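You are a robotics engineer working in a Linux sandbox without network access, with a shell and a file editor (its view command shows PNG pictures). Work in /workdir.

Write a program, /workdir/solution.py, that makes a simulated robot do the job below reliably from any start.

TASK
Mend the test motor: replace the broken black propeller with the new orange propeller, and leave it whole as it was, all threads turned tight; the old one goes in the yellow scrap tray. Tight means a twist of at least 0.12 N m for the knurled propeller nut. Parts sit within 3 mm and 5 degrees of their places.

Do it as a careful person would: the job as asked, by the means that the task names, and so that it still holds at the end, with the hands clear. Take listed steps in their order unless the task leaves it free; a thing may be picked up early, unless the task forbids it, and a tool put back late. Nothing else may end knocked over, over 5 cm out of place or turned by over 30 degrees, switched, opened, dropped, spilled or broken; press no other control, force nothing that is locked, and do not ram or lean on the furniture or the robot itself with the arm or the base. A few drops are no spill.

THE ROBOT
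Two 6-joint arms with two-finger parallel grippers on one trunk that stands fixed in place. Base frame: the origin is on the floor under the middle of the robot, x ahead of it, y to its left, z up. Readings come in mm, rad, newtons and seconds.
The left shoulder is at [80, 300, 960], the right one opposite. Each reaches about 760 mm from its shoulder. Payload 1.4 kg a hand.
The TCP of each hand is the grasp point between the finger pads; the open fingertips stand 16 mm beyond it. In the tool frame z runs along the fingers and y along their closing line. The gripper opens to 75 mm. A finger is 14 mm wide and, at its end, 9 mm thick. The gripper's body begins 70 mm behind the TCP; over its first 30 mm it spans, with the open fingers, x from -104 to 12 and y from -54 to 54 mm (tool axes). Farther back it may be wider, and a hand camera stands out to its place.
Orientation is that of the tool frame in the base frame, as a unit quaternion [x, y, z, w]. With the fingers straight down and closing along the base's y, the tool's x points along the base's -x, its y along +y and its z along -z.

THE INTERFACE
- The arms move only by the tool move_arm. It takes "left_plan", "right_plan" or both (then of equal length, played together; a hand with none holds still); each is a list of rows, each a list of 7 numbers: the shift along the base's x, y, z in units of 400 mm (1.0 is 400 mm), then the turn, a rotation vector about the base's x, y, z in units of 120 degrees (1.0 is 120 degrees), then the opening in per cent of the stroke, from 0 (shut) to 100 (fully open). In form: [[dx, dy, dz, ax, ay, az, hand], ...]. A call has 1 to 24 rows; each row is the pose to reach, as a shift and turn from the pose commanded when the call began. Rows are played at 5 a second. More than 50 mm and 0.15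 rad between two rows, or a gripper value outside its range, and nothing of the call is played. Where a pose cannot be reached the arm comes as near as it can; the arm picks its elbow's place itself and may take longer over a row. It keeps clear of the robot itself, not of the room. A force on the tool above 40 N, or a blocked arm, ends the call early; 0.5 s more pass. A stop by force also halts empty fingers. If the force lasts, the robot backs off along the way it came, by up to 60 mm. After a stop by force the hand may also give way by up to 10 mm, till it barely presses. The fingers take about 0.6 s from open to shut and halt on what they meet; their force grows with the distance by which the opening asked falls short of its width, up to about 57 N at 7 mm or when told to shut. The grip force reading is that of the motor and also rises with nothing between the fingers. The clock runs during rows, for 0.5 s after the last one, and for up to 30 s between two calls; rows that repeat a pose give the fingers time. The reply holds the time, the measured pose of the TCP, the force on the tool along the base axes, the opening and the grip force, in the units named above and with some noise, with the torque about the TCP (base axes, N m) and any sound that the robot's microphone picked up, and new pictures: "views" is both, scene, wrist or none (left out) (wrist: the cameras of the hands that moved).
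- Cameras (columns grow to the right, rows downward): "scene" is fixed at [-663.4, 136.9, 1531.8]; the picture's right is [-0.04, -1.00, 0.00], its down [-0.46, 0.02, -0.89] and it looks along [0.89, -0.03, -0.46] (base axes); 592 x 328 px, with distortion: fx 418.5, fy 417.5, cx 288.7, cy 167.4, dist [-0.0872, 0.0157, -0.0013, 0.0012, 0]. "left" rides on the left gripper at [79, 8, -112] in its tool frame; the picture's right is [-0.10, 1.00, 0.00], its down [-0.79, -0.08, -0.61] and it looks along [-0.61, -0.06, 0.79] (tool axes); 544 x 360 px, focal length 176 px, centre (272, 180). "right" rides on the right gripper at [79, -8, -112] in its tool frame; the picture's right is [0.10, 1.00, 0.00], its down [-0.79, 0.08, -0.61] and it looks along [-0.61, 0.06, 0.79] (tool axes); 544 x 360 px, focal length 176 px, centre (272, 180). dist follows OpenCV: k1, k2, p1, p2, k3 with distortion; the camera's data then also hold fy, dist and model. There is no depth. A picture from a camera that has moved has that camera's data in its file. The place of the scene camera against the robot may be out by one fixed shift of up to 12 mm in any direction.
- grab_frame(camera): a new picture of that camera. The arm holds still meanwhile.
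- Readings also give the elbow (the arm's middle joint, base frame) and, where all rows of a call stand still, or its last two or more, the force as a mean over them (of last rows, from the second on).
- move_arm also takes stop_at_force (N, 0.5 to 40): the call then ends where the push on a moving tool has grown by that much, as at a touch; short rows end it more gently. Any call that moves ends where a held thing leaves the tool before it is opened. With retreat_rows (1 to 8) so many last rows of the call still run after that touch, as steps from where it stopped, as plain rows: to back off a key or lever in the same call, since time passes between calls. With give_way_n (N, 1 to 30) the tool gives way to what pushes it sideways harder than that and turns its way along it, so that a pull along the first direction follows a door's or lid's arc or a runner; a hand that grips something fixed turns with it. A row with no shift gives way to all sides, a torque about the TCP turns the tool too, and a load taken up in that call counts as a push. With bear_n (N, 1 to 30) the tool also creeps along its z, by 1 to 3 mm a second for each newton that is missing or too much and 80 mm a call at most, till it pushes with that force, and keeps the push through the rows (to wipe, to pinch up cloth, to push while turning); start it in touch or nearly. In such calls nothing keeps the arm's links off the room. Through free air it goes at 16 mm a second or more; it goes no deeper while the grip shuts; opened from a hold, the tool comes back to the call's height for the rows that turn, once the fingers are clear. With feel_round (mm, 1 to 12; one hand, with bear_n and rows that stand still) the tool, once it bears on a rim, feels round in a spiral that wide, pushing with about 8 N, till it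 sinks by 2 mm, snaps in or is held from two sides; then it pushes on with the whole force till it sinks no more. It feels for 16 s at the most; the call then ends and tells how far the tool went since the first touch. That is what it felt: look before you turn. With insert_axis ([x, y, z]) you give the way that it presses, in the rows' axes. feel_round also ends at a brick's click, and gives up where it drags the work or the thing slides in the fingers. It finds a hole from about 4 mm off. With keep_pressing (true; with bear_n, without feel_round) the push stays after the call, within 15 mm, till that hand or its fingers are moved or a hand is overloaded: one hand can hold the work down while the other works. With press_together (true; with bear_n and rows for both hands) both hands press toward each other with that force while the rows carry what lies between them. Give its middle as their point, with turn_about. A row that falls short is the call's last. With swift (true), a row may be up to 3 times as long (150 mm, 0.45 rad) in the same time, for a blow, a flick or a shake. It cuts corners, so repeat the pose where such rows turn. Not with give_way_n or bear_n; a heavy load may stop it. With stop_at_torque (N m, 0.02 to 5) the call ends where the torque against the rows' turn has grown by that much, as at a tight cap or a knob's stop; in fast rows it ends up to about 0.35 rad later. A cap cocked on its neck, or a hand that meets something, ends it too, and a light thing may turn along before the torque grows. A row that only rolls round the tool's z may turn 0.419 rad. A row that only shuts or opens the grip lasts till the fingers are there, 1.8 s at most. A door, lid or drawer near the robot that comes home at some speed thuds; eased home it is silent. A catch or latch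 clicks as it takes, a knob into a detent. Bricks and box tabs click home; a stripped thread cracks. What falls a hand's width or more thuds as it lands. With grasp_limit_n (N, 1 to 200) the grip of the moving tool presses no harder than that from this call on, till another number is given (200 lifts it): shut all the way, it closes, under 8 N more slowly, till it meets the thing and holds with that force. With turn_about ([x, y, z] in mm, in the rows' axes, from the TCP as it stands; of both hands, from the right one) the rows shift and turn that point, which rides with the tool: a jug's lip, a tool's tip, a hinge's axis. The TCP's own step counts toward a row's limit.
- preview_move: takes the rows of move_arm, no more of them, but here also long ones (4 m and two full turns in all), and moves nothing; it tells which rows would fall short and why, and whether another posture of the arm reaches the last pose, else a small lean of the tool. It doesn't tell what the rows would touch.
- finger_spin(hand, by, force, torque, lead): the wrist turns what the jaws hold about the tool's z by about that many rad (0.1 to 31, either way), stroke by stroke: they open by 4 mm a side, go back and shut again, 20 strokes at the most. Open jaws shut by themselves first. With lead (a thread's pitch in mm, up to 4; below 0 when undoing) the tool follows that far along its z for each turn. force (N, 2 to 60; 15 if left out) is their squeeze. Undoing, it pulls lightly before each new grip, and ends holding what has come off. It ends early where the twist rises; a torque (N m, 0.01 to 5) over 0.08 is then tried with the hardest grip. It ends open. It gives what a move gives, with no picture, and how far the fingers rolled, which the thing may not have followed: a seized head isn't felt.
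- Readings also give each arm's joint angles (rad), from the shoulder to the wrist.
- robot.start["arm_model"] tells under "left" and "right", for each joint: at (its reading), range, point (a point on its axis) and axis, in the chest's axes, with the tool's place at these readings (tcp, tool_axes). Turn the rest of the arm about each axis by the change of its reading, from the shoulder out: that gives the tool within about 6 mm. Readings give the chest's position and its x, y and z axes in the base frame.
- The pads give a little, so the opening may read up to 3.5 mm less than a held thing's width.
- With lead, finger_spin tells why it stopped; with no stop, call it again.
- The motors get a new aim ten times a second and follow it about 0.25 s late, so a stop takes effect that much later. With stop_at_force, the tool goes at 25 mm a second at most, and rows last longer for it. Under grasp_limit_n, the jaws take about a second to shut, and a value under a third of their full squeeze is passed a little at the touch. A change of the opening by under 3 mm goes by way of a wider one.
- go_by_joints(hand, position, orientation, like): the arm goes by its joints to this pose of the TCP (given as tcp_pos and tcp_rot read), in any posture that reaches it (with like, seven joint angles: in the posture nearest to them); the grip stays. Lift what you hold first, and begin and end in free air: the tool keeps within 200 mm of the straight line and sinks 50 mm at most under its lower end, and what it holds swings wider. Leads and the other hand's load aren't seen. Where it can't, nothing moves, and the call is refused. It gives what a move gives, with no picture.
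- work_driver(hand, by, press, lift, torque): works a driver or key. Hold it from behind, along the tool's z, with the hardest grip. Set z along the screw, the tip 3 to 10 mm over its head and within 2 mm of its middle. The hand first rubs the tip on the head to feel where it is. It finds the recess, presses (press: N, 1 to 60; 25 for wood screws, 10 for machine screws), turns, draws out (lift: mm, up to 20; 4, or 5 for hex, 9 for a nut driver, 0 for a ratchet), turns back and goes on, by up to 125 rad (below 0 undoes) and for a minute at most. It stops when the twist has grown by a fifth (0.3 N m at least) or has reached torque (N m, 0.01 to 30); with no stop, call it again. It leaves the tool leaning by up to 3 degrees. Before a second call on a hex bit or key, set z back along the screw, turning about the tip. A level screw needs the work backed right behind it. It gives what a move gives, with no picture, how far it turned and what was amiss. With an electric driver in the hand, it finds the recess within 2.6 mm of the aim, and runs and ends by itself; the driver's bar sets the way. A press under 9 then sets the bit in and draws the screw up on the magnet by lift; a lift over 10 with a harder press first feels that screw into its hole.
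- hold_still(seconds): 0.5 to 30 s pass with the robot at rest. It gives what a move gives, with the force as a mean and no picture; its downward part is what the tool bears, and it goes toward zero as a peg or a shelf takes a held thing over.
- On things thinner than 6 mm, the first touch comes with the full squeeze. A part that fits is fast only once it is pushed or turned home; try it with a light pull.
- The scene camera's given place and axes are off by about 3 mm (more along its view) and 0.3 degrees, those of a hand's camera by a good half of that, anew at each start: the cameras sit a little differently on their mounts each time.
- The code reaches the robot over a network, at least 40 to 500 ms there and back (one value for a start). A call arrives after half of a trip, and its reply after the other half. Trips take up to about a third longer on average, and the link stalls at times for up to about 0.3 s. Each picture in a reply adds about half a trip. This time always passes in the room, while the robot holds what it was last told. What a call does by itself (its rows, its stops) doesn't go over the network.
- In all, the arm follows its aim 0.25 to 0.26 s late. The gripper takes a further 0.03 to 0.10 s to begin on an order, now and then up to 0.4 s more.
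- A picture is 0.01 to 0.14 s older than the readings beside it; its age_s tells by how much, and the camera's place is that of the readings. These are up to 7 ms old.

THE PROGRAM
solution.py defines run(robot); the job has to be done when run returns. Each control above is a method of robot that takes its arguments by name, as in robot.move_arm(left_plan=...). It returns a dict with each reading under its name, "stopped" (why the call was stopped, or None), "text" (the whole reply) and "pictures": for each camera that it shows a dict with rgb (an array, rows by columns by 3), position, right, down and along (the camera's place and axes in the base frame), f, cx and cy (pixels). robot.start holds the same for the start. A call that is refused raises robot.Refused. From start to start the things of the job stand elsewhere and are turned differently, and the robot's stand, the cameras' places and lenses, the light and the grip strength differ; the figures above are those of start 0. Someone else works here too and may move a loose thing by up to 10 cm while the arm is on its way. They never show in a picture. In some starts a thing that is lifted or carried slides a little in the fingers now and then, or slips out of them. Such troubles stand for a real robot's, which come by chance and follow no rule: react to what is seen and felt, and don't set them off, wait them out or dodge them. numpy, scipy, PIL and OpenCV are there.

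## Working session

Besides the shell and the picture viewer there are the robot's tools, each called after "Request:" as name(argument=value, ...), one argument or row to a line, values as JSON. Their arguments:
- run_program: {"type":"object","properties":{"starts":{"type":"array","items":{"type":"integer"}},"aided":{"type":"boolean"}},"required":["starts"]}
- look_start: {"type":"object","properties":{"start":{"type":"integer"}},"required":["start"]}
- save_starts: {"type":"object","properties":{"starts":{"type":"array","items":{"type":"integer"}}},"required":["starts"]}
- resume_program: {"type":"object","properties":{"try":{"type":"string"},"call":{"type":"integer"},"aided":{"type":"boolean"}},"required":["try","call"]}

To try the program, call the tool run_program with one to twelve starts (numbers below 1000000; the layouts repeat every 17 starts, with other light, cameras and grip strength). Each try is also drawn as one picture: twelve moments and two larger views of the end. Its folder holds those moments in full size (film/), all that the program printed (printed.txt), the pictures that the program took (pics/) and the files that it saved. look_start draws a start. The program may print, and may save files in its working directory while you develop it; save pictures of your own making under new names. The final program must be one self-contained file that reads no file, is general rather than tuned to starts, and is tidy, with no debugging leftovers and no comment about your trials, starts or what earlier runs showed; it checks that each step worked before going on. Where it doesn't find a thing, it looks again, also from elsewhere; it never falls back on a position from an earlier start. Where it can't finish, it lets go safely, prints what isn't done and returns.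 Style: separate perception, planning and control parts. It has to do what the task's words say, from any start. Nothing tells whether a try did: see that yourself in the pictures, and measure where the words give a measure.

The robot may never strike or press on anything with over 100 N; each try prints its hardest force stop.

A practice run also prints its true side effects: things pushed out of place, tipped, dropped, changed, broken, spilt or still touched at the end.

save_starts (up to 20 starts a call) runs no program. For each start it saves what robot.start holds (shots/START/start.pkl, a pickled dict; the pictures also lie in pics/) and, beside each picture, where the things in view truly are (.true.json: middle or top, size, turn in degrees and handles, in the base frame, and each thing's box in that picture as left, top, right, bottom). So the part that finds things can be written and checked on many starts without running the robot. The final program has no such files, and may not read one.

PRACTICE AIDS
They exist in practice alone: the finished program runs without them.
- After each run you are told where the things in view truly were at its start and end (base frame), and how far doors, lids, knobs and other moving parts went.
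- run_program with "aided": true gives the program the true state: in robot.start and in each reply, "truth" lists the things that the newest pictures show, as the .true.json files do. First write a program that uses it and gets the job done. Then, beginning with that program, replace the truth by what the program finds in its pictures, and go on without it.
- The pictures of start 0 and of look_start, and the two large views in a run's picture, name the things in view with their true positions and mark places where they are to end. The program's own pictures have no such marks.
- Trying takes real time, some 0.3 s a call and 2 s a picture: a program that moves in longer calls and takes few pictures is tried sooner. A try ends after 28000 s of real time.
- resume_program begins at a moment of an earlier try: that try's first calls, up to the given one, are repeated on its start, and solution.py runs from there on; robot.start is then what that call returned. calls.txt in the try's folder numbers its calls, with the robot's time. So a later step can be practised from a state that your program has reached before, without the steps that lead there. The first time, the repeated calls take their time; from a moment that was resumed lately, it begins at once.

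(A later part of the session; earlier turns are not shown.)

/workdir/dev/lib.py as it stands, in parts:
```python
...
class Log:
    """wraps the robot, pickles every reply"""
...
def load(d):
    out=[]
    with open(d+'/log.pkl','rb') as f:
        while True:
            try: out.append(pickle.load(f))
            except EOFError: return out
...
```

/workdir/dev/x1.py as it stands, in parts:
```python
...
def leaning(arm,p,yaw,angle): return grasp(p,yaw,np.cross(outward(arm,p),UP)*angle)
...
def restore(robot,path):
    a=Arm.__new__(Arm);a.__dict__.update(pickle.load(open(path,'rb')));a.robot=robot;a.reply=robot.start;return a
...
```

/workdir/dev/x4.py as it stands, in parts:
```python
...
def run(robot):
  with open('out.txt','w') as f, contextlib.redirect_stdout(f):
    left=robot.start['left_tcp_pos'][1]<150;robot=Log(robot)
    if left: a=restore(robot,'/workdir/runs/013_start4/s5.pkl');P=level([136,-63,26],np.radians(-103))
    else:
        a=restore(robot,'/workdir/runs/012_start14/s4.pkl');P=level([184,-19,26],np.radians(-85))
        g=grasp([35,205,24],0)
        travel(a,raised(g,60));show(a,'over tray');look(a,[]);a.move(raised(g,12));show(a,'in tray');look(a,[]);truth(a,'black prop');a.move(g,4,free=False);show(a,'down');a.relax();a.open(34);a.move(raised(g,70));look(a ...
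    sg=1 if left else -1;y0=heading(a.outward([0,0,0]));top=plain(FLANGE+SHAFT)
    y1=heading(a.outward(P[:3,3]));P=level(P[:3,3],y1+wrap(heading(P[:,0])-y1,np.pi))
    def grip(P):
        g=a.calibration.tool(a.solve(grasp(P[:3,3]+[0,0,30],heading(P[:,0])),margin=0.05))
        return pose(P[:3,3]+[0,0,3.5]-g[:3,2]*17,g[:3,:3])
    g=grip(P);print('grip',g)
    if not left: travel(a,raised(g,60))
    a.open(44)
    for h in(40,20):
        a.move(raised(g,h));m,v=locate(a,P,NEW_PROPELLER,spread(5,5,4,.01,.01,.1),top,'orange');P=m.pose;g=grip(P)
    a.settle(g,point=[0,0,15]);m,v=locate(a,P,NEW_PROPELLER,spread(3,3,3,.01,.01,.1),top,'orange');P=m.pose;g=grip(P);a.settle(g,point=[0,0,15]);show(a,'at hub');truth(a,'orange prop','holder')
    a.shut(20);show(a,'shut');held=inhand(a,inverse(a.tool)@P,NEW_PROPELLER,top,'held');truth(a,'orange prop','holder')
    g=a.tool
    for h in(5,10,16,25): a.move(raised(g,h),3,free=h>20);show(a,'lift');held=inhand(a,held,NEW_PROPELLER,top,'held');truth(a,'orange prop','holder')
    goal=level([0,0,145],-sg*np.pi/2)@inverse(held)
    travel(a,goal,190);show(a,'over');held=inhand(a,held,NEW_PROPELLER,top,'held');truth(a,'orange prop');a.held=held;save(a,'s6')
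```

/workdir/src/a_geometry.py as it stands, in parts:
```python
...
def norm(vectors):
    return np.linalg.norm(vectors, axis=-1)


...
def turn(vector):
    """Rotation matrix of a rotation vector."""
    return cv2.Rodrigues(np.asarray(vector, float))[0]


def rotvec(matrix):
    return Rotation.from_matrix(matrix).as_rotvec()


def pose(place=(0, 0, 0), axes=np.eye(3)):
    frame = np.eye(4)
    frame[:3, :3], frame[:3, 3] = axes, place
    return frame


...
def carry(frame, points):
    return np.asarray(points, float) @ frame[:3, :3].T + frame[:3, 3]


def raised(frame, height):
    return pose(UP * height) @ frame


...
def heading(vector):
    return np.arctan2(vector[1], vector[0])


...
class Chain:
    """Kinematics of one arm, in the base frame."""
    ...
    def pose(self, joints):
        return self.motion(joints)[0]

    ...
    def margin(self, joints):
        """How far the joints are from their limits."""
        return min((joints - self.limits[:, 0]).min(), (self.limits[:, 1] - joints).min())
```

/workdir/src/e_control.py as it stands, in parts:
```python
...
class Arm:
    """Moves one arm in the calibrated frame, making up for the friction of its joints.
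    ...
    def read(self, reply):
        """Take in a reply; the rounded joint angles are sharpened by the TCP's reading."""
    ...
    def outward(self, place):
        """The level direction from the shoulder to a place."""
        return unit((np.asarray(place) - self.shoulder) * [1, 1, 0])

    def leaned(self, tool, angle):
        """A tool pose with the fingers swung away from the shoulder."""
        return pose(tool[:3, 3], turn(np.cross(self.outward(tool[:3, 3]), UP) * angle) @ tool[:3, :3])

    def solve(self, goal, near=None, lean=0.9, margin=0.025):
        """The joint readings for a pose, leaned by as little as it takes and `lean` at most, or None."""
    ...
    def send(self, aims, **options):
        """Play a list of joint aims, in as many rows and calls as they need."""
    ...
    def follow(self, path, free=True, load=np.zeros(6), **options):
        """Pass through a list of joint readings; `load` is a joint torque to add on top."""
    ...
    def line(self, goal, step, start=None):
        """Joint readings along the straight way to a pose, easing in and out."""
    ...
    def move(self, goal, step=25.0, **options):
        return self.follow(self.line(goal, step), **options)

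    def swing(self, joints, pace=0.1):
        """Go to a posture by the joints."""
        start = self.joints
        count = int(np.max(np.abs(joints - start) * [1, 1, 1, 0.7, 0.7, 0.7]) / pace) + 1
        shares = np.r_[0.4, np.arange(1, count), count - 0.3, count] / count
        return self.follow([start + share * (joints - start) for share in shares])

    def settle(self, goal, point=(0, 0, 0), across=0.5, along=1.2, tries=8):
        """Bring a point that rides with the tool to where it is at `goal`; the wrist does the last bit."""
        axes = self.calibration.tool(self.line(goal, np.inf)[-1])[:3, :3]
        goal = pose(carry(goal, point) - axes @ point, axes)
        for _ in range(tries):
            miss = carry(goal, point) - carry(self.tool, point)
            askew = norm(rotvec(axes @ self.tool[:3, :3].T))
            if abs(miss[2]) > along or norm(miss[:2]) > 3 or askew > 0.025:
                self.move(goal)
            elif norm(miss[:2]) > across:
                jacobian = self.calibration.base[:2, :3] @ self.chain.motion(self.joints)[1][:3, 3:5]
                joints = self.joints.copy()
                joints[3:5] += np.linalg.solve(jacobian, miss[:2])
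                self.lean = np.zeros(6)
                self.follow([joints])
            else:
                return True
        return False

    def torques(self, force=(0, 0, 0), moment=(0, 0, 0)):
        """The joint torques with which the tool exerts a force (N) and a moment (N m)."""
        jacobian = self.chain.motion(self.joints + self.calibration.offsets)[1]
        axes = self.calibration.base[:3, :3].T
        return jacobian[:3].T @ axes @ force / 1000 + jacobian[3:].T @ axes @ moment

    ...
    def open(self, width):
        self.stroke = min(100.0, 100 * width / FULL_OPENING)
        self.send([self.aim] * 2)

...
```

```bash
cd /workdir; cut -c1-150 runs/016_start4/out.txt | sed 's/  */ /g'
```

```text
LEAN 30
go t 464.0 aim [ 660 912 1253 436 1539 -1092] meas-aim [ -3 25 -18 10 -2 8] tcp [ 0. 1.5 -8.9]
hold1 t 464.9 aim [ 660 912 1253 436 1539 -1092] meas-aim [ -3 24 -17 9 -2 8] tcp [-0.1 1.4 -8.9]
hold1 t 465.7 aim [ 660 912 1253 436 1539 -1092] meas-aim [ -3 24 -17 9 -2 8] tcp [-0.1 1.4 -8.9]
hold1 t 466.6 aim [ 660 912 1253 436 1539 -1092] meas-aim [ -3 24 -17 10 -2 8] tcp [-0.2 1.4 -8.9]
hold1 t 467.5 aim [ 660 912 1253 436 1539 -1092] meas-aim [ -3 24 -16 10 -3 8] tcp [-0.3 1.4 -8.9]
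hold1 t 468.3 aim [ 660 912 1253 436 1539 -1092] meas-aim [ -3 24 -16 10 -3 8] tcp [-0.3 1.4 -8.9]
hold8 t 470.6 aim [ 660 912 1253 436 1539 -1092] meas-aim [ -2 23 -15 10 -3 8] tcp [-0.5 1.4 -8.9]
hold8 t 472.9 aim [ 660 912 1253 436 1539 -1092] meas-aim [ -2 24 -15 9 -3 8] tcp [-0.5 1.3 -9.1]
j2 6 t 473.9 aim [ 660 918 1253 436 1539 -1092] meas-aim [-2 16 0 -1 -3 5] tcp [-1.9 1.8 -9.3]
j2 12 t 475.0 aim [ 660 924 1253 436 1539 -1092] meas-aim [-2 11 0 2 -3 5] tcp [-1.6 1.6 -6.5]
j2 18 t 476.1 aim [ 660 930 1253 436 1539 -1092] meas-aim [-2 5 0 -3 -3 5] tcp [-0.1 0.4 -2.9]
j2 24 t 477.1 aim [ 660 936 1253 436 1539 -1092] meas-aim [-1 0 0 -1 -1 5] tcp [0.5 0.3 0.1]
j2 30 t 478.2 aim [ 660 942 1253 436 1539 -1092] meas-aim [ 0 -6 3 -6 -1 5] tcp [ 0.9 -0.6 2.7]
j2 36 t 479.3 aim [ 660 948 1253 436 1539 -1092] meas-aim [ -2 -12 5 -5 -3 5] tcp [ 1.6 -0.3 5.4]
j2 24 t 480.3 aim [ 660 936 1253 436 1539 -1092] meas-aim [-1 -1 4 -1 0 5] tcp [-0.7 1.4 -1.3]
j2 12 t 481.4 aim [ 660 924 1253 436 1539 -1092] meas-aim [-1 10 4 -1 0 6] tcp [-1.9 1.9 -6.7]
j2 0 t 482.5 aim [ 660 912 1253 436 1539 -1092] meas-aim [-1 21 4 2 0 5] tcp [ -3.6 3.4 -13.3]
j2 -12 t 483.6 aim [ 660 900 1253 436 1539 -1092] meas-aim [-1 18 0 2 0 3] tcp [ -2. 2.3 -10.2]
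j2 -18 t 484.6 aim [ 660 894 1253 436 1539 -1092] meas-aim [-1 22 0 2 -1 1] tcp [ -2.3 2.6 -12.2]
j2 -24 t 485.7 aim [ 660 888 1253 436 1539 -1092] meas-aim [-2 17 1 -3 -1 1] tcp [-1.1 1.9 -9.2]
j2 -30 t 486.8 aim [ 660 882 1253 436 1539 -1092] meas-aim [-2 16 0 -3 -1 1] tcp [-1. 1.7 -8.8]
j2 -36 t 487.8 aim [ 660 876 1253 436 1539 -1092] meas-aim [-1 16 0 -3 0 1] tcp [-1. 1.4 -8.9]
j2 0 t 488.9 aim [ 660 912 1253 436 1539 -1092] meas-aim [ -2 -18 7 -7 -1 1] tcp [ 1.7 -0.3 8.2]
j3 6 t 489.9 aim [ 660 912 1259 436 1539 -1092] meas-aim [ -1 -14 1 -5 0 1] tcp [ 2.6 -1. 7.8]
j3 12 t 491.0 aim [ 660 912 1265 436 1539 -1092] meas-aim [ -2 -13 4 -8 -1 1] tcp [ 2.4 -0.6 6.8]
j3 18 t 492.1 aim [ 660 912 1271 436 1539 -1092] meas-aim [ 0 -13 -2 -8 2 1] tcp [ 3.6 -1.9 9. ]
j3 24 t 493.1 aim [ 660 912 1277 436 1539 -1092] meas-aim [ -2 -13 -1 -7 0 1] tcp [ 3.4 -1.6 8.1]
j3 30 t 494.2 aim [ 660 912 1283 436 1539 -1092] meas-aim [ -1 -12 4 -7 1 1] tcp [ 2.3 -0.6 6.2]
j3 36 t 495.3 aim [ 660 912 1289 436 1539 -1092] meas-aim [ -1 -12 3 -8 1 1] tcp [ 2.4 -1. 6.2]
j3 24 t 496.4 aim [ 660 912 1277 436 1539 -1092] meas-aim [ -1 -11 13 -3 0 1] tcp [-0.9 1.4 1.9]
j3 12 t 497.5 aim [ 660 912 1265 436 1539 -1092] meas-aim [ 0 -10 11 0 2 1] tcp [-1.4 1.5 1.6]
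j3 0 t 498.5 aim [ 660 912 1253 436 1539 -1092] meas-aim [ 0 -10 7 0 2 1] tcp [-0.1 0.9 3.2]
j3 -12 t 499.6 aim [ 660 912 1241 436 1539 -1092] meas-aim [-1 -8 5 0 2 1] tcp [0.3 0.9 2.6]
j3 -18 t 500.7 aim [ 660 912 1235 436 1539 -1092] meas-aim [ 0 -8 5 1 2 3] tcp [-0.4 1. 2.4]
j3 -24 t 501.8 aim [ 660 912 1229 436 1539 -1092] meas-aim [ 0 -7 4 2 2 1] tcp [-0.2 1. 2.6]
j3 -30 t 502.8 aim [ 660 912 1223 436 1539 -1092] meas-aim [-1 -7 0 6 2 1] tcp [0.2 0.8 3.4]
j3 -36 t 503.9 aim [ 660 912 1217 436 1539 -1092] meas-aim [-1 -7 5 6 2 3] tcp [-1. 1.7 1.6]
j3 0 t 505.0 aim [ 660 912 1253 436 1539 -1092] meas-aim [ 0 -6 -17 4 2 1] tcp [ 4.4 -2.7 8.6]
LEAN 22
go t 506.1 aim [ 657 1045 948 747 1527 -1090] meas-aim [ 1 -15 21 -16 7 -1] tcp [0.4 0.6 3.1]
hold1 t 506.9 aim [ 657 1045 948 747 1527 -1090] meas-aim [ 1 -15 21 -16 7 -1] tcp [0.4 0.5 3.1]
hold1 t 507.8 aim [ 657 1045 948 747 1527 -1090] meas-aim [ 1 -15 20 -15 7 -1] tcp [0.5 0.5 3.1]
hold1 t 508.6 aim [ 657 1045 948 747 1527 -1090] meas-aim [ 1 -15 20 -15 7 -1] tcp [0.5 0.5 3.2]
hold1 t 509.5 aim [ 657 1045 948 747 1527 -1090] meas-aim [ 1 -15 20 -15 7 -1] tcp [0.6 0.4 3.2]
hold1 t 510.4 aim [ 657 1045 948 747 1527 -1090] meas-aim [ 1 -15 20 -15 7 -1] tcp [0.6 0.4 3.2]
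hold8 t 512.7 aim [ 657 1045 948 747 1527 -1090] meas-aim [ 1 -15 19 -16 7 -1] tcp [0.7 0.3 3.3]
hold8 t 514.9 aim [ 657 1045 948 747 1527 -1090] meas-aim [ 1 -14 18 -15 7 -1] tcp [0.8 0.2 3.4]
j2 6 t 516.0 aim [ 657 1051 948 747 1527 -1090] meas-aim [ 1 -9 3 -5 7 -1] tcp [ 1.3 -0.5 4.5]
j2 12 t 517.1 aim [ 657 1057 948 747 1527 -1090] meas-aim [ 3 -13 5 -9 7 -1] tcp [ 1.8 -1.8 6.6]
j2 18 t 518.2 aim [ 657 1063 948 747 1527 -1090] meas-aim [ 1 -5 -5 4 5 -1] tcp [ 1.3 -0.3 4.5]
j2 24 t 519.2 aim [ 657 1069 948 747 1527 -1090] meas-aim [ 1 -10 -6 0 5 -1] tcp [ 2.7 -1.6 7.6]
j2 30 t 520.3 aim [ 657 1075 948 747 1527 -1090] meas-aim [ 1 -16 -1 -1 5 -1] tcp [ 2.5 -1.6 9.1]
j2 36 t 521.3 aim [ 657 1081 948 747 1527 -1090] meas-aim [ 1 -15 2 -1 5 -1] tcp [ 1.5 -1.1 7.5]
j2 24 t 522.4 aim [ 657 1069 948 747 1527 -1090] meas-aim [ 1 -3 2 4 5 -1] tcp [-0.7 0.9 0.9]
j2 12 t 523.5 aim [ 657 1057 948 747 1527 -1090] meas-aim [ 2 9 1 4 4 -1] tcp [-2. 1.2 -5.2]
j2 0 t 524.6 aim [ 657 1045 948 747 1527 -1090] meas-aim [ 1 20 0 5 4 -1] tcp [ -3.1 2.3 -11.2]
j2 -12 t 525.6 aim [ 657 1033 948 747 1527 -1090] meas-aim [ 2 21 1 3 4 -1] tcp [ -3.4 2.2 -11.9]
j2 -18 t 526.9 aim [ 657 1027 948 747 1527 -1090] meas-aim [ 1 18 2 3 4 -1] tcp [ -3.1 2.4 -10.9]
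j2 -24 t 527.9 aim [ 657 1021 948 747 1527 -1090] meas-aim [ 1 21 2 3 4 -1] tcp [ -3.2 2.6 -12.2]
j2 -30 t 529.0 aim [ 657 1015 948 747 1527 -1090] meas-aim [ 2 19 3 -2 4 -1] tcp [ -2.6 1.7 -11.4]
j2 -36 t 530.0 aim [ 657 1009 948 747 1527 -1090] meas-aim [ 0 17 3 -1 4 -1] tcp [ -2. 2.2 -10.3]
j2 0 t 531.1 aim [ 657 1045 948 747 1527 -1090] meas-aim [ 2 -17 7 -2 4 -1] tcp [ 0.8 -0.8 7.6]
j3 6 t 532.2 aim [ 657 1045 954 747 1527 -1090] meas-aim [ 2 -14 -1 -1 4 -1] tcp [ 1.6 -2. 8.2]
j3 12 t 533.3 aim [ 657 1045 960 747 1527 -1090] meas-aim [ 2 -14 9 -9 4 -1] tcp [ 1.1 -1.1 5.5]
j3 18 t 534.3 aim [ 657 1045 966 747 1527 -1090] meas-aim [ 1 -14 4 -9 4 -1] tcp [ 2.4 -1.8 7.1]
j3 24 t 535.4 aim [ 657 1045 972 747 1527 -1090] meas-aim [ 1 -13 5 -6 2 -1] tcp [ 1.5 -1.2 5.8]
j3 30 t 536.5 aim [ 657 1045 978 747 1527 -1090] meas-aim [ 1 -12 -1 -7 2 -1] tcp [ 2.8 -2. 7.3]
j3 36 t 537.5 aim [ 657 1045 984 747 1527 -1090] meas-aim [ 2 -12 11 -7 2 -1] tcp [-0.2 -0.6 3.2]
j3 24 t 538.6 aim [ 657 1045 972 747 1527 -1090] meas-aim [ 1 -8 6 -1 2 -1] tcp [-0.2 -0.1 2.7]
j3 12 t 539.7 aim [ 657 1045 960 747 1527 -1090] meas-aim [ 1 -6 0 4 2 -1] tcp [-0.3 0.1 2.9]
j3 0 t 540.7 aim [ 657 1045 948 747 1527 -1090] meas-aim [ 3 -4 7 -2 2 1] tcp [-1.4 -0.2 0. ]
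j3 -12 t 541.8 aim [ 657 1045 936 747 1527 -1090] meas-aim [ 2 -5 18 -5 2 -1] tcp [-2.9 1.3 -2.8]
j3 -18 t 542.9 aim [ 657 1045 930 747 1527 -1090] meas-aim [ 1 -5 23 -7 2 -1] tcp [-3.3 2.5 -4.2]
j3 -24 t 544.0 aim [ 657 1045 924 747 1527 -1090] meas-aim [ 0 -5 17 -5 2 -1] tcp [-2. 1.9 -2.3]
j3 -30 t 545.1 aim [ 657 1045 918 747 1527 -1090] meas-aim [ 1 -5 19 -5 2 -1] tcp [-2.8 2.2 -3.3]
j3 -36 t 546.1 aim [ 657 1045 912 747 1527 -1090] meas-aim [ 0 -6 10 -2 2 -1] tcp [-1.1 1.3 0.1]
j3 0 t 547.2 aim [ 657 1045 948 747 1527 -1090] meas-aim [ 2 -4 9 -8 2 -1] tcp [-0.5 -0.3 0.2]
LEAN 16
go t 548.3 aim [ 654 1228 566 1051 1518 -1090] meas-aim [ 2 -39 54 -25 4 -1] tcp [-1.4 0.4 6.1]
hold1 t 549.1 aim [ 654 1228 566 1051 1518 -1090] meas-aim [ 2 -30 41 -25 4 -1] tcp [ 0.3 -0.7 5.6]
hold1 t 550.0 aim [ 654 1228 566 1051 1518 -1090] meas-aim [ 2 -30 41 -25 4 -1] tcp [ 0.3 -0.7 5.6]
hold1 t 550.8 aim [ 654 1228 566 1051 1518 -1090] meas-aim [ 2 -30 41 -25 4 -1] tcp [ 0.3 -0.7 5.6]
hold1 t 551.7 aim [ 654 1228 566 1051 1518 -1090] meas-aim [ 2 -30 41 -25 4 -1] tcp [ 0.3 -0.7 5.6]
hold1 t 552.6 aim [ 654 1228 566 1051 1518 -1090] meas-aim [ 2 -29 40 -25 4 -1] tcp [ 0.3 -0.7 5.6]
hold8 t 554.9 aim [ 654 1228 566 1051 1518 -1090] meas-aim [ 2 -29 40 -25 4 -1] tcp [ 0.4 -0.7 5.6]
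hold8 t 557.2 aim [ 654 1228 566 1051 1518 -1090] meas-aim [ 2 -29 39 -25 4 -1] tcp [ 0.5 -0.8 5.6]
j2 6 t 558.2 aim [ 654 1234 566 1051 1518 -1090] meas-aim [ 2 -32 38 -25 4 -1] tcp [ 0.7 -1.4 7.5]
j2 12 t 559.3 aim [ 654 1240 566 1051 1518 -1090] meas-aim [ 2 -18 20 -9 2 -1] tcp [-0.5 -0.6 4.1]
j2 18 t 560.5 aim [ 654 1246 566 1051 1518 -1090] meas-aim [ 2 -9 0 1 4 3] tcp [ 0.3 -1.1 4.9]
j2 24 t 561.5 aim [ 654 1252 566 1051 1518 -1090] meas-aim [ 3 -13 11 -2 2 1] tcp [-1. -0.9 4. ]
j2 30 t 562.6 aim [ 654 1258 566 1051 1518 -1090] meas-aim [ 3 -14 28 -13 2 3] tcp [-1.9 -0.1 -0.1]
j2 36 t 563.7 aim [ 654 1264 566 1051 1518 -1090] meas-aim [ 5 -17 19 -9 2 3] tcp [-1.6 -2.1 3.8]
j2 24 t 564.7 aim [ 654 1252 566 1051 1518 -1090] meas-aim [ 3 -7 20 -4 2 3] tcp [-2.9 0.5 -1.6]
j2 12 t 565.8 aim [ 654 1240 566 1051 1518 -1090] meas-aim [ 2 7 21 -12 2 3] tcp [-3.3 1.1 -9.4]
j2 0 t 566.9 aim [ 654 1228 566 1051 1518 -1090] meas-aim [ 2 3 26 -18 2 3] tcp [-2.7 1. -8.8]
j2 -12 t 567.9 aim [ 654 1216 566 1051 1518 -1090] meas-aim [ 3 10 9 0 2 3] tcp [-3.4 0.9 -8.4]
j2 -18 t 569.0 aim [ 654 1210 566 1051 1518 -1090] meas-aim [ 2 15 0 3 2 1] tcp [-2.8 1. -8.3]
j2 -24 t 570.2 aim [ 654 1204 566 1051 1518 -1090] meas-aim [ 1 14 -4 1 2 1] tcp [-1.3 0.5 -6.3]
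j2 -30 t 571.3 aim [ 654 1198 566 1051 1518 -1090] meas-aim [ 1 17 -6 7 2 1] tcp [-2.4 1.4 -7.8]
j2 -36 t 572.4 aim [ 654 1192 566 1051 1518 -1090] meas-aim [ 2 21 -8 7 2 3] tcp [-2.8 0.7 -9.6]
j2 0 t 573.4 aim [ 654 1228 566 1051 1518 -1090] meas-aim [ 1 -10 -7 0 0 1] tcp [ 2.1 -2.5 8. ]
j3 6 t 574.5 aim [ 654 1228 572 1051 1518 -1090] meas-aim [ 4 -2 -9 6 2 3] tcp [-0.5 -2. 3.4]
j3 12 t 575.7 aim [ 654 1228 578 1051 1518 -1090] meas-aim [ 1 2 14 -7 2 1] tcp [-1.8 1.2 -5.2]
j3 18 t 576.8 aim [ 654 1228 584 1051 1518 -1090] meas-aim [ 2 6 -22 10 2 1] tcp [ 0.7 -2. 3.1]
j3 24 t 577.9 aim [ 654 1228 590 1051 1518 -1090] meas-aim [ 2 8 16 -6 2 1] tcp [-3.7 1.6 -9. ]
j3 30 t 579.0 aim [ 654 1228 596 1051 1518 -1090] meas-aim [2 7 3 3 2 1] tcp [-2.5 0.9 -4.7]
j3 36 t 580.1 aim [ 654 1228 602 1051 1518 -1090] meas-aim [ 2 6 -15 15 2 1] tcp [-1.2 -0.1 0.9]
j3 24 t 581.2 aim [ 654 1228 590 1051 1518 -1090] meas-aim [ 1 10 -30 15 1 1] tcp [ 1.3 -1.7 2.8]
j3 12 t 582.2 aim [ 654 1228 578 1051 1518 -1090] meas-aim [ 2 20 -35 14 2 1] tcp [ 1. -1.6 -1.3]
j3 0 t 583.3 aim [ 654 1228 566 1051 1518 -1090] meas-aim [ 2 19 -5 4 2 3] tcp [-2.7 0.7 -8.8]
j3 -12 t 584.4 aim [ 654 1228 554 1051 1518 -1090] meas-aim [ 2 5 21 -13 2 1] tcp [-2.5 0.8 -8.3]
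j3 -18 t 585.5 aim [ 654 1228 548 1051 1518 -1090] meas-aim [ 2 1 13 -5 2 1] tcp [-2. 0.5 -3.8]
j3 -24 t 586.5 aim [ 654 1228 542 1051 1518 -1090] meas-aim [ 1 2 13 -7 2 3] tcp [-1.7 0.8 -5.1]
j3 -30 t 587.6 aim [ 654 1228 536 1051 1518 -1090] meas-aim [ 0 0 23 -8 2 3] tcp [-2.6 2.1 -6.6]
j3 -36 t 588.7 aim [ 654 1228 530 1051 1518 -1090] meas-aim [ 2 -1 30 -13 2 3] tcp [-3.5 1.6 -8.1]
j3 0 t 589.7 aim [ 654 1228 566 1051 1518 -1090] meas-aim [ 0 2 24 -14 0 1] tcp [-2.4 1.4 -7.7]
no 13
```

```bash
cd /workdir/dev; cat > v2.py <<'E'
from core import *
import os
runs=[('010_start%d'%n,None) for n in(0,1,2,6,9,11,12,14,15,16)]+[('012_start4',None),('012_start14',None),('013_start4','012_start4/s4.pkl'),('014_start4','013_start4/s5.pkl'),('015_start14','012_start14/s4.pkl')]
rec=[]
for run,state in runs:
    L=load('../runs/'+run)
    for side in('left','right'):
        if state:
            S=pickle.load(open('../runs/'+state,'rb'))
            if S['side']!=side: continue
            ch=S['chain'];q=S['aim']
        else: ch=Chain(L[0][2],side);q=ch.home
        T=ch.pose(q);m0=np.array(L[0][2][side+'_joint angles'])[Chain.JOINTS]
        for n,kw,r in L[1:]:
            if side+'_plan' not in kw: continue
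            rows=np.array(kw[side+'_plan']);qs=[q]
            for row in rows: qs.append(ch.solve(pose(T[:3,3]+row[:3]*400,turn(row[3:6]*np.radians(120))@T[:3,:3]),qs[-1]))
            if qs[-1] is None: break
            q=qs[-1];T=pose(T[:3,3]+row[:3]*400,turn(row[3:6]*np.radians(120))@T[:3,:3])
            m=np.array(r[side+'_joint angles'])[Chain.JOINTS];qs=np.array(qs)
            mono=np.abs(np.diff(qs,axis=0)).sum(0)<1.2*np.abs(qs[-1]-qs[0])
            free=r[side+'_grip_force']<1
            wr=carry(ch.pose(m),[0,0,-100]);rad=norm((wr-ch.points[0])[:2])
            if free: rec.append((run,side,rad,m,m-q,m-m0,mono))
            m0=m
for j in range(6):
    print('joint',j+1)
    for lo,hi in((250,340),(340,380),(380,420),(420,470),(470,520),(520,650)):
        s='  r %d-%d'%(lo,hi)
        for a,b in((3,15),(15,60),(60,9999)):
          for d in(1,-1):
            e=np.array([x[4][j] for x in rec if lo<=x[2]<hi and a<=x[5][j]*d*1000<b and x[6][j]])*1000
            s+=' | %+d*%d %5.1f±%4.1f (%3d)'%(d,a,e.mean(),e.std(),len(e)) if len(e) else ' |'+' '*21
        print(s)
for run,_ in runs:
    s=run
    for j in range(6):
        for d in(1,-1):
            e=np.array([x[4][j] for x in rec if x[0]==run and 3<=x[5][j]*d*1000 and x[6][j] and x[2]<470])*1000;s+=' %5.1f'%np.median(e) if len(e) else '      '
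        s+=' |'
    print(s)
E
python3 v2.py
```

```text
joint 1
  r 250-340 |                      | -1*3   1.0± 2.0 (  4) |                      |                      | +1*60  -5.2± 3.4 ( 24) | -1*60   2.0± 0.4 (  2)
  r 340-380 |                      |                      |                      |                      |                      |                     
  r 380-420 |                      |                      |                      |                      |                      | -1*60   6.2± 0.0 (  1)
  r 420-470 | +1*3  -3.4± 0.8 ( 16) | -1*3   3.9± 1.4 ( 16) | +1*15  -5.0± 1.2 (  3) | -1*15   3.7± 1.0 (  4) | +1*60  -4.6± 1.9 ( 19) | -1*60   4.4± 1.5 ( 17)
  r 470-520 |                      |                      | +1*15  -5.6± 0.0 (  1) |                      |                      |                     
  r 520-650 | +1*3  -3.1± 0.8 (  2) | -1*3   4.2± 1.4 (  4) |                      |                      | +1*60  -2.6± 0.3 (  2) | -1*60   3.8± 1.0 (  3)
joint 2
  r 250-340 |                      |                      |                      | -1*15  11.6± 3.8 (  4) | +1*60 -12.5± 2.2 (  2) | -1*60  11.8± 3.1 ( 30)
  r 340-380 |                      |                      |                      |                      |                      | -1*60  15.0± 3.4 (  4)
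  r 380-420 |                      | -1*3  19.1± 0.0 (  1) |                      |                      |                      |                     
  r 420-470 | +1*3 -11.7± 5.7 (  8) | -1*3  12.6± 2.0 (  6) | +1*15 -11.3± 0.0 (  1) | -1*15  15.4± 0.0 (  1) | +1*60 -12.2± 4.3 ( 12) | -1*60  15.6± 2.6 ( 28)
  r 470-520 |                      |                      |                      |                      | +1*60 -20.3± 0.0 (  1) |                     
  r 520-650 | +1*3 -17.8± 6.9 (  7) | -1*3   7.6±11.7 (  7) | +1*15 -14.7± 8.5 (  2) | -1*15  13.4± 0.7 (  2) | +1*60 -42.8± 0.0 (  1) |                     
joint 3
  r 250-340 |                      |                      |                      | -1*15  11.7± 1.8 (  3) | +1*60  -9.6± 5.9 (  4) | -1*60  11.5± 3.6 (  9)
  r 340-380 |                      |                      |                      | -1*15  15.1± 0.0 (  1) |                      | -1*60   9.5± 2.1 (  3)
  r 380-420 |                      |                      | +1*15 -11.6± 0.0 (  1) |                      |                      |                     
  r 420-470 | +1*3  17.2±15.2 (  2) | -1*3  12.7± 0.0 (  1) | +1*15  -3.3± 8.8 ( 10) | -1*15 -11.6± 0.0 (  1) | +1*60  -5.8± 5.9 ( 35) | -1*60   7.9± 8.2 ( 13)
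  r 470-520 |                      |                      |                      |                      |                      | -1*60  48.9± 0.0 (  1)
  r 520-650 | +1*3  14.6±15.4 (  8) | -1*3  16.9±11.9 (  6) | +1*15  -5.5±14.1 (  4) | -1*15   5.0±16.6 (  3) | +1*60   3.4± 8.5 (  3) | -1*60  88.7± 0.0 (  1)
joint 4
  r 250-340 |                      |                      |                      |                      | +1*60  -5.4± 4.2 ( 32) | -1*60   9.5± 2.7 (  4)
  r 340-380 |                      |                      |                      |                      | +1*60  -5.9± 5.0 (  4) |                     
  r 380-420 |                      | -1*3   6.9± 0.0 (  1) |                      |                      |                      |                     
  r 420-470 | +1*3  -0.5± 5.2 (  3) | -1*3   1.7± 2.1 (  4) |                      | -1*15   5.5± 4.9 ( 20) | +1*60  -3.3± 5.2 ( 13) | -1*60   4.0± 4.6 ( 24)
  r 470-520 |                      |                      |                      |                      |                      | -1*60 -14.2± 0.0 (  1)
  r 520-650 | +1*3  -5.5± 9.4 (  8) | -1*3   2.1± 8.9 (  5) | +1*15  -3.1± 8.7 (  4) | -1*15  -8.5± 7.7 (  5) | +1*60 -49.1± 0.0 (  1) | -1*60   4.0± 3.9 (  4)
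joint 5
  r 250-340 | +1*3  -3.5± 1.4 (  2) | -1*3   0.5± 1.9 ( 13) |                      | -1*15  -4.9± 0.0 (  1) |                      |                     
  r 340-380 |                      |                      |                      |                      |                      |                     
  r 380-420 |                      |                      |                      |                      |                      |                     
  r 420-470 | +1*3  -3.9± 3.0 ( 11) | -1*3   2.2± 1.4 (  7) | +1*15  -3.6± 0.0 (  1) | -1*15   5.4± 0.0 (  1) | +1*60 -11.7± 0.0 (  1) |                     
  r 470-520 |                      |                      |                      |                      |                      |                     
  r 520-650 | +1*3  -2.1± 0.4 (  2) | -1*3   3.6± 2.2 (  3) |                      |                      | +1*60  -5.0± 0.0 (  1) |                     
joint 6
  r 250-340 | +1*3  -3.3± 1.1 (  3) | -1*3   3.0± 2.4 (  3) | +1*15   2.1± 0.0 (  1) | -1*15   2.4± 0.0 (  1) |                      |                     
  r 340-380 | +1*3  -5.1± 0.0 (  1) |                      |                      |                      |                      |                     
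  r 380-420 |                      |                      |                      |                      | +1*60  -7.0± 0.0 (  1) |                     
  r 420-470 | +1*3  -4.8± 1.1 (  5) | -1*3   5.1± 1.9 (  4) |                      |                      | +1*60  -6.9± 2.4 ( 33) | -1*60   7.8± 2.1 ( 32)
  r 470-520 |                      |                      |                      |                      |                      | -1*60   3.3± 0.0 (  1)
  r 520-650 | +1*3  -1.1± 2.4 (  7) | -1*3   3.3± 3.2 (  4) |                      |                      | +1*60  -6.6± 2.5 (  2) | -1*60   6.3± 0.9 (  3)
010_start0  -8.8       |        10.1 |             |   0.5       |         0.2 |             |
010_start1  -1.9       |         7.5 |             | -10.7       |  -4.9   0.2 |             |
010_start2  -6.7       |        11.7 |             |  -6.2       |        -0.8 |             |
010_start6  -6.8       |        10.2 |             |  -4.0       |             |             |
010_start9  -5.9       |        14.7 |             |  -6.0       |         2.2 |             |
010_start11  -6.4       |        10.2 |             |  -1.8       |        -1.9 |             |
010_start12  -6.3       |        13.7 |             |  -4.8       |        -0.7 |             |
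010_start14  -0.8       |        11.1 |             |  -9.2       |         0.3 |             |
010_start15  -5.3       |        13.8 |             |  -7.1       |             |             |
010_start16  -5.3       |         7.1 |             |  -0.4       |         0.1 |             |
012_start4  -3.7   4.2 | -15.9  14.9 |  -4.8  10.0 |  -7.9   3.8 |  -5.1   2.5 |  -3.8   7.2 |
012_start14  -4.8   3.7 | -11.3  14.8 |  -6.0   8.9 |  -4.6   6.6 |  -3.2   1.8 |  -6.7   6.6 |
013_start4  -3.1   4.2 | -11.7  15.9 |  -0.6   8.1 |  -2.0   1.3 |  -2.0       |  -6.4   5.9 |
014_start4  -6.4       |  -7.8  18.5 | -17.0       |   0.7  10.5 |  -9.6       |  -6.4       |
015_start14             |             |             |             |             |             |
```

```bash
cd /workdir/dev; cat > x5.py <<'E'
from x1 import *
def run(robot):
  with open('out.txt','w') as f, contextlib.redirect_stdout(f):
    robot=Log(robot);a=restore(robot,'/workdir/runs/013_start4/s5.pkl')
    def rep(tag): print(tag,'t',a.reply['t'],'aim',np.round(a.aim*1000).astype(int),'meas-aim',np.round((a.motors-a.aim)*1000).astype(int),'tcp',(a.reply['left_tcp_pos']-a.chain.pose(a.aim)[:3,3]).round(1),[l for l in a.reply['text'].split('\n') if not l.startswith(('t:','left','right','chest','truth','head'))][:2],flush=True)
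    def go(q):
        T=a.chain.pose(q)
        try: a.read(robot.go_by_joints(hand='left',position=T[:3,3].tolist(),orientation=Rotation.from_matrix(T[:3,:3]).as_quat().tolist(),like=np.insert(q,2,0).tolist()));a.aim=q
        except robot.Refused as e: print('refused',e)
    for lean in(16,):
        q=a.solve(leaning(a,[136,-63,75],np.radians(-103),np.radians(lean)),lean=0)
        print('LEAN',lean);go(q);rep('go')
        for k in range(2): a.send([q]);rep('hold1')
        for j in(1,2):
          for d in(6,12,18,24,30,36,24,12,0,-12,-18,-24,-30,-36,0):
            go(q+np.eye(6)[j]*d*1e-3);rep('j%d %d'%(j+1,d))
        for k in range(2): a.send([q]);rep('hold1')
E
```

```text
(no output)
```

Request:
resume_program(
  try="013_start4",
  call=219,
)

```text
start 4: the program ran to its end; ended at 493 s after 35 calls; force stops 0; side effects: none; picture: runs/017_start4/film.png
truly, at the start (base frame, mm): orange propeller middle [536.0, -23.0, 771.0], turned -103.0 degrees; red nose cone middle [400.0, 40.0, 871.0], turned -90.0 degrees; broken black propeller middle [400.0, 50.0, 843.0], turned -90.0 degrees; scrap tray top [450.0, 250.0, 744.0], turned -90.0 degrees; plywood deck middle [375.0, -370.0, 781.0], turned -90.0 degrees; yellow scrap tray middle [450.0, 250.0, 755.0], turned -90.0 degrees; green servo middle [505.0, -300.0, 763.0], turned -88.0 degrees; yellow servo middle [505.0, -240.0, 763.0], turned -93.0 degrees; red servo middle [505.0, -360.0, 763.0], turned -86.0 degrees; white servo horn middle [590.0, -300.0, 757.0], turned -90.0 degrees; white servo horn middle [590.0, -245.0, 757.0], turned -90.0 degrees; white servo horn middle [590.0, -355.0, 757.0], turned -90.0 degrees; horn holder middle [590.0, -300.0, 748.0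], turned -90.0 degrees; black clamp strap middle [545.0, -460.0, 747.0], turned -87.0 degrees; grey receiver middle [410.0, -545.0, 752.0], turned -94.0 degrees; blue radio battery middle [340.0, -545.0, 752.0], turned -85.0 degrees
truly, at the end (base frame, mm): orange propeller middle [536.0, -23.0, 771.0], turned -103.0 degrees; knurled propeller nut middle [305.0, 71.0, 746.0], turned 128.0 degrees; red nose cone middle [304.0, 142.0, 761.0], turned -107.0 degrees; broken black propeller middle [423.0, 245.0, 749.0], turned -2.0 degrees; propeller holder middle [536.0, -23.0, 759.0], turned -103.0 degrees; plywood deck middle [375.0, -370.0, 781.0], turned -90.0 degrees; green servo middle [505.0, -300.0, 763.0], turned -88.0 degrees; red servo middle [505.0, -360.0, 763.0], turned -86.0 degrees; yellow servo middle [505.0, -240.0, 763.0], turned -93.0 degrees; propeller leaflet middle [730.0, 91.0, 873.0], turned -88.0 degrees; white servo horn middle [590.0, -245.0, 757.0], turned -90.0 degrees; white servo horn middle [590.0, -300.0, 757.0], turned -90.0 degrees; white servo horn middle [590.0, -355.0, 757.0], turned -90.0 degrees; horn holder middle [590.0, -300.0, 748.0], turned -90.0 degrees; black clamp strap middle [545.0, -460.0, 747.0], turned -87.0 degrees; yellow scrap tray middle [450.0, 250.0, 755.0], turned -90.0 degrees
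```

```bash
cd /workdir; cut -c1-250 runs/017_start4/out.txt | sed 's/  */ /g'
```

```text
LEAN 16
go t 463.8 aim [ 654 1228 566 1051 1518 -1090] meas-aim [ -1 -16 14 -9 0 3] tcp [ 0.9 -0.3 5.2] []
hold1 t 464.6 aim [ 654 1228 566 1051 1518 -1090] meas-aim [ -1 -13 7 -5 0 3] tcp [ 1.2 -0.2 5.6] []
hold1 t 465.5 aim [ 654 1228 566 1051 1518 -1090] meas-aim [ -1 -13 7 -5 0 3] tcp [ 1.2 -0.2 5.6] []
j2 6 t 466.4 aim [ 654 1234 566 1051 1518 -1090] meas-aim [-2 -5 -7 5 0 3] tcp [1.4 0.1 4.6] []
j2 12 t 467.2 aim [ 654 1240 566 1051 1518 -1090] meas-aim [-1 -5 23 -9 0 3] tcp [-1.9 1.9 -3.4] []
j2 18 t 468.1 aim [ 654 1246 566 1051 1518 -1090] meas-aim [ -1 -10 -2 5 0 3] tcp [ 0.8 -0.1 5.6] []
j2 24 t 469.0 aim [ 654 1252 566 1051 1518 -1090] meas-aim [-1 -8 11 -7 0 3] tcp [0.5 0.2 1.7] []
j2 30 t 469.9 aim [ 654 1258 566 1051 1518 -1090] meas-aim [ 0 -10 8 0 2 3] tcp [-0.3 0.6 3.1] []
j2 36 t 470.7 aim [ 654 1264 566 1051 1518 -1090] meas-aim [ 0 -13 16 -11 2 3] tcp [ 0.5 -0.5 2.9] []
j2 24 t 471.6 aim [ 654 1252 566 1051 1518 -1090] meas-aim [-1 5 -9 8 0 3] tcp [-0.2 1.1 -0.5] []
j2 12 t 472.5 aim [ 654 1240 566 1051 1518 -1090] meas-aim [ -1 18 -19 10 0 3] tcp [-0.5 0.8 -4.5] []
j2 0 t 473.4 aim [ 654 1228 566 1051 1518 -1090] meas-aim [ -1 25 -14 7 0 3] tcp [ -1.5 2.1 -10.2] []
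j2 -12 t 474.2 aim [ 654 1216 566 1051 1518 -1090] meas-aim [-1 20 3 -4 0 3] tcp [ -2.1 2.3 -12.1] []
j2 -18 t 475.1 aim [ 654 1210 566 1051 1518 -1090] meas-aim [ 0 10 -4 -2 0 3] tcp [ 0.1 0. -4.4] []
j2 -24 t 476.0 aim [ 654 1204 566 1051 1518 -1090] meas-aim [ -1 9 -25 12 0 3] tcp [ 1.2 -0.5 1.9] []
j2 -30 t 476.8 aim [ 654 1198 566 1051 1518 -1090] meas-aim [ 0 17 -30 15 0 3] tcp [ 0.5 -0.3 -1.1] []
j2 -36 t 477.7 aim [ 654 1192 566 1051 1518 -1090] meas-aim [ -1 18 -10 4 0 3] tcp [-0.6 1.3 -7.2] []
j2 0 t 478.6 aim [ 654 1228 566 1051 1518 -1090] meas-aim [ -2 -15 -6 4 0 3] tcp [ 2.5 -0.5 10. ] []
j3 6 t 479.4 aim [ 654 1228 572 1051 1518 -1090] meas-aim [ -1 -11 10 -7 0 3] tcp [1. 0. 3.5] []
j3 12 t 480.3 aim [ 654 1228 578 1051 1518 -1090] meas-aim [ 0 -12 16 -9 2 3] tcp [0.2 0.4 2.2] []
j3 18 t 481.2 aim [ 654 1228 584 1051 1518 -1090] meas-aim [ -1 -3 -13 7 2 3] tcp [ 1.7 -0.6 5.2] []
j3 24 t 482.0 aim [ 654 1228 590 1051 1518 -1090] meas-aim [-2 2 13 -6 0 3] tcp [-1.1 2. -4.6] []
j3 30 t 482.9 aim [ 654 1228 596 1051 1518 -1090] meas-aim [ 0 3 5 -5 0 3] tcp [-0.4 0.5 -2.8] []
j3 36 t 483.8 aim [ 654 1228 602 1051 1518 -1090] meas-aim [-2 4 -1 -3 0 3] tcp [ 0.8 0.9 -1.9] []
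j3 24 t 484.7 aim [ 654 1228 590 1051 1518 -1090] meas-aim [ 0 2 7 -2 0 3] tcp [-1.2 1.1 -3.4] []
j3 12 t 485.6 aim [ 654 1228 578 1051 1518 -1090] meas-aim [1 2 5 0 2 3] tcp [-1.4 0.8 -2.4] []
j3 0 t 486.5 aim [ 654 1228 566 1051 1518 -1090] meas-aim [ 0 2 9 -5 0 1] tcp [-0.9 0.8 -3.4] []
j3 -12 t 487.3 aim [ 654 1228 554 1051 1518 -1090] meas-aim [ 0 -1 5 1 2 1] tcp [-1.1 0.8 -1.1] []
j3 -18 t 488.2 aim [ 654 1228 548 1051 1518 -1090] meas-aim [ 0 -1 2 1 0 1] tcp [-0.6 0.6 -0.4] []
j3 -24 t 489.0 aim [ 654 1228 542 1051 1518 -1090] meas-aim [ -2 -1 -25 15 0 1] tcp [ 2.5 -0.4 7.2] []
j3 -30 t 489.9 aim [ 654 1228 536 1051 1518 -1090] meas-aim [-2 1 -4 7 0 1] tcp [-0.3 1.4 0. ] []
j3 -36 t 490.8 aim [ 654 1228 530 1051 1518 -1090] meas-aim [-1 9 1 0 0 1] tcp [-1. 1.3 -5.2] []
j3 0 t 491.6 aim [ 654 1228 566 1051 1518 -1090] meas-aim [-1 2 17 -9 0 1] tcp [-1.6 1.6 -5.7] []
hold1 t 492.5 aim [ 654 1228 566 1051 1518 -1090] meas-aim [-1 2 19 -9 0 1] tcp [-1.9 2.2 -6.7] []
hold1 t 493.4 aim [ 654 1228 566 1051 1518 -1090] meas-aim [-1 2 20 -9 0 1] tcp [-2. 2.3 -6.7] []
```

```bash
cd /workdir; python3 - <<'E'
s=open('src/e_control.py').read()
a=s.index("    def settle(");b=s.index("    def torques(")
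s=s[:a]+'''    def settle(self, goal, point=(0, 0, 0), across=0.5, along=1.2, askew=0.02, tries=25):
        """Bring a point that rides with the tool to where it is at `goal`, with the lightest joints that can."""
        axes = self.calibration.tool(self.line(goal, np.inf)[-1])[:3, :3]
        limits = np.array([across, across, along, askew, askew, askew])
        for _ in range(tries):
            tool = self.tool
            miss = np.r_[carry(goal, point) - carry(tool, point), rotvec(axes @ tool[:3, :3].T)] / limits
            if max(norm(miss[:2]), abs(miss[2]), norm(miss[3:])) < 1 and not self.lean[1]:
                return True
            slopes = self.calibration.slopes(self.joints)[:, :6]
            slopes[:3] += np.cross(slopes[3:].T, carry(tool, point)).T
            slopes /= limits[:, None]
            for movers in ([3, 4, 5], [0, 3, 4, 5], [2, 3, 4, 5], [0, 2, 3, 4, 5], [0, 1, 2, 3, 4, 5]):
                joints = self.joints.copy()
                joints[movers] += np.linalg.lstsq(slopes[:, movers], miss, rcond=None)[0]
                if norm(miss - slopes @ (joints - self.joints)) < 0.8 and self.chain.margin(joints) > 0.01:
                    break
            self.lean = np.zeros(6)
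            self.follow([joints])
        return False

'''+s[b:]
open('src/e_control.py','w').write(s)
E
cat > dev/fake.py <<'E'
from core import *
class Fake:
    def __init__(s,start,seed=0,noise=0.9):
        s.start=start;s.rng=np.random.default_rng(seed);s.noise=noise;s.n=0;s.t=0;s.st={}
        for side in('left','right'):
            ch=Chain(start,side);s.st[side]=dict(ch=ch,T=ch.pose(ch.home),aim=ch.home.copy(),q=ch.home.copy(),e=np.zeros(3),k=s.rng.uniform(.7,1.3,6),b=s.rng.normal(0,1,6)*[1,3,3,1.5,1,1]*1e-3,op=75.)
    def move_arm(s,**kw):
        s.n+=1;rep=dict(stopped=None,text='',pictures={})
        for side,S in s.st.items():
            ch=S['ch']
            if side+'_plan' in kw:
                rows=np.array(kw[side+'_plan']);T0=S['T'];e0=S['e'];s.t+=0.6+0.2*len(rows)
                if np.abs(rows[:,:6]).max()>1e-7: S['e']=s.rng.normal(0,s.noise,3)
                for row in rows:
                    S['T']=pose(T0[:3,3]+row[:3]*400,turn(row[3:6]*np.radians(120))@T0[:3,:3])
                    aim=ch.solve(pose(S['e'])@S['T'],S['aim']);S['aim']=aim if aim is not None else S['aim']
                    r=norm((ch.pose(S['q'])[:3,3]-ch.points[0])[:2]);band=S['k']*np.array([4,3+0.026*r,7.5,4.5,3,6])*1e-3
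                    S['q']=np.clip(S['q'],S['aim']+S['b']-band,S['aim']+S['b']+band)
            rep[side+'_joint angles']=np.insert(S['q'],2,0).tolist();rep[side+'_tcp_pos']=ch.pose(S['q'])[:3,3];rep[side+'_opening']=75.
        return rep
def grasp(place,yaw): return pose(place,turn(UP*yaw)@FINGERS_DOWN)
if __name__=='__main__':
    start=pickle.load(open('../shots/14/start.pkl','rb'))
    cases=[('nut near',[400,-110,867],0,0.5,1.2),('nut 14',[450,-60,867],0,0.5,1.2),('nut 14 loose',[450,-60,867],0,1.2,1.2),('prop 14 l22',[634,-79,785],22,1,1.2),('prop 14 l28',[634,-79,785],28,1,1.2),('prop 3 l12',[584,-156,785],12,1,1.2),('prop 3 l18',[584,-156,785],18,1,1.2)]
    for name,p,lean,across,along in cases:
        N=[];ok=[];E=[]
        for seed in range(12):
            r=Fake(start,seed);a=Arm(r,'right');g=a.leaned(grasp(p,heading(a.outward(p))+(1.3 if lean else 0)),np.radians(lean));q=a.solve(g);a.swing(a.solve(raised(g,30)))
            for k in range(4):
                a.move(raised(g,20));a.move(g);E.append(a.tool[:3,3]-p);n=r.n;ok.append(a.settle(g,across=across,along=along));N.append(r.n-n)
        print(name,'q',q,'calls',np.mean(N).round(1),np.percentile(N,[50,90]),'ok',np.mean(ok).round(2),'first err',np.sqrt(np.mean(np.square(E),0)),a.band*1e3)
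E
cd dev; time python3 fake.py
```

```text
nut near q [ 0.51  0.69  1.35  1.1   1.57 -0.  ] calls 2.9 [2.  7.3] ok 1.0 first err [0.91 0.6  1.06] [ 6.01 11.62  4.2   4.15  4.32  6.39]
nut 14 q [ 0.55  1.06  0.68  1.4   1.57 -0.  ] calls 7.0 [ 5.  14.3] ok 0.96 first err [1.04 0.68 2.45] [ 5.99 10.84  2.    2.    4.31  6.43]
nut 14 loose q [ 0.55  1.06  0.68  1.4   1.57 -0.  ] calls 3.7 [3. 8.] ok 1.0 first err [0.93 0.6  2.47] [ 5.99 12.06  2.28  2.21  4.31  6.43]
prop 14 l22 q [ 0.44  1.25  0.71  0.72  1.61 -1.23] calls 4.5 [3.  8.6] ok 1.0 first err [1.46 1.17 3.7 ] [ 6.06 17.87  2.57  2.92  3.67  5.7 ]
prop 14 l28 q [ 0.44  1.21  0.8   0.64  1.61 -1.23] calls 3.8 [2. 8.] ok 1.0 first err [1.43 1.07 3.16] [ 5.59 15.84  2.19  2.3   3.21  4.68]
prop 3 l12 q [ 0.35  1.14  0.87  0.93  1.59 -1.22] calls 3.3 [2.  6.3] ok 1.0 first err [1.22 0.99 2.03] [ 5.32 14.31  2.26  3.82  3.74  6.4 ]
prop 3 l18 q [ 0.35  1.01  1.13  0.68  1.6  -1.22] calls 2.0 [1. 4.] ok 1.0 first err [1.04 0.93 1.67] [ 5.29 14.13  3.81  3.46  3.79  6.24]
real	0m55.053s
user	0m48.:00s
sys	0m0.913s
```

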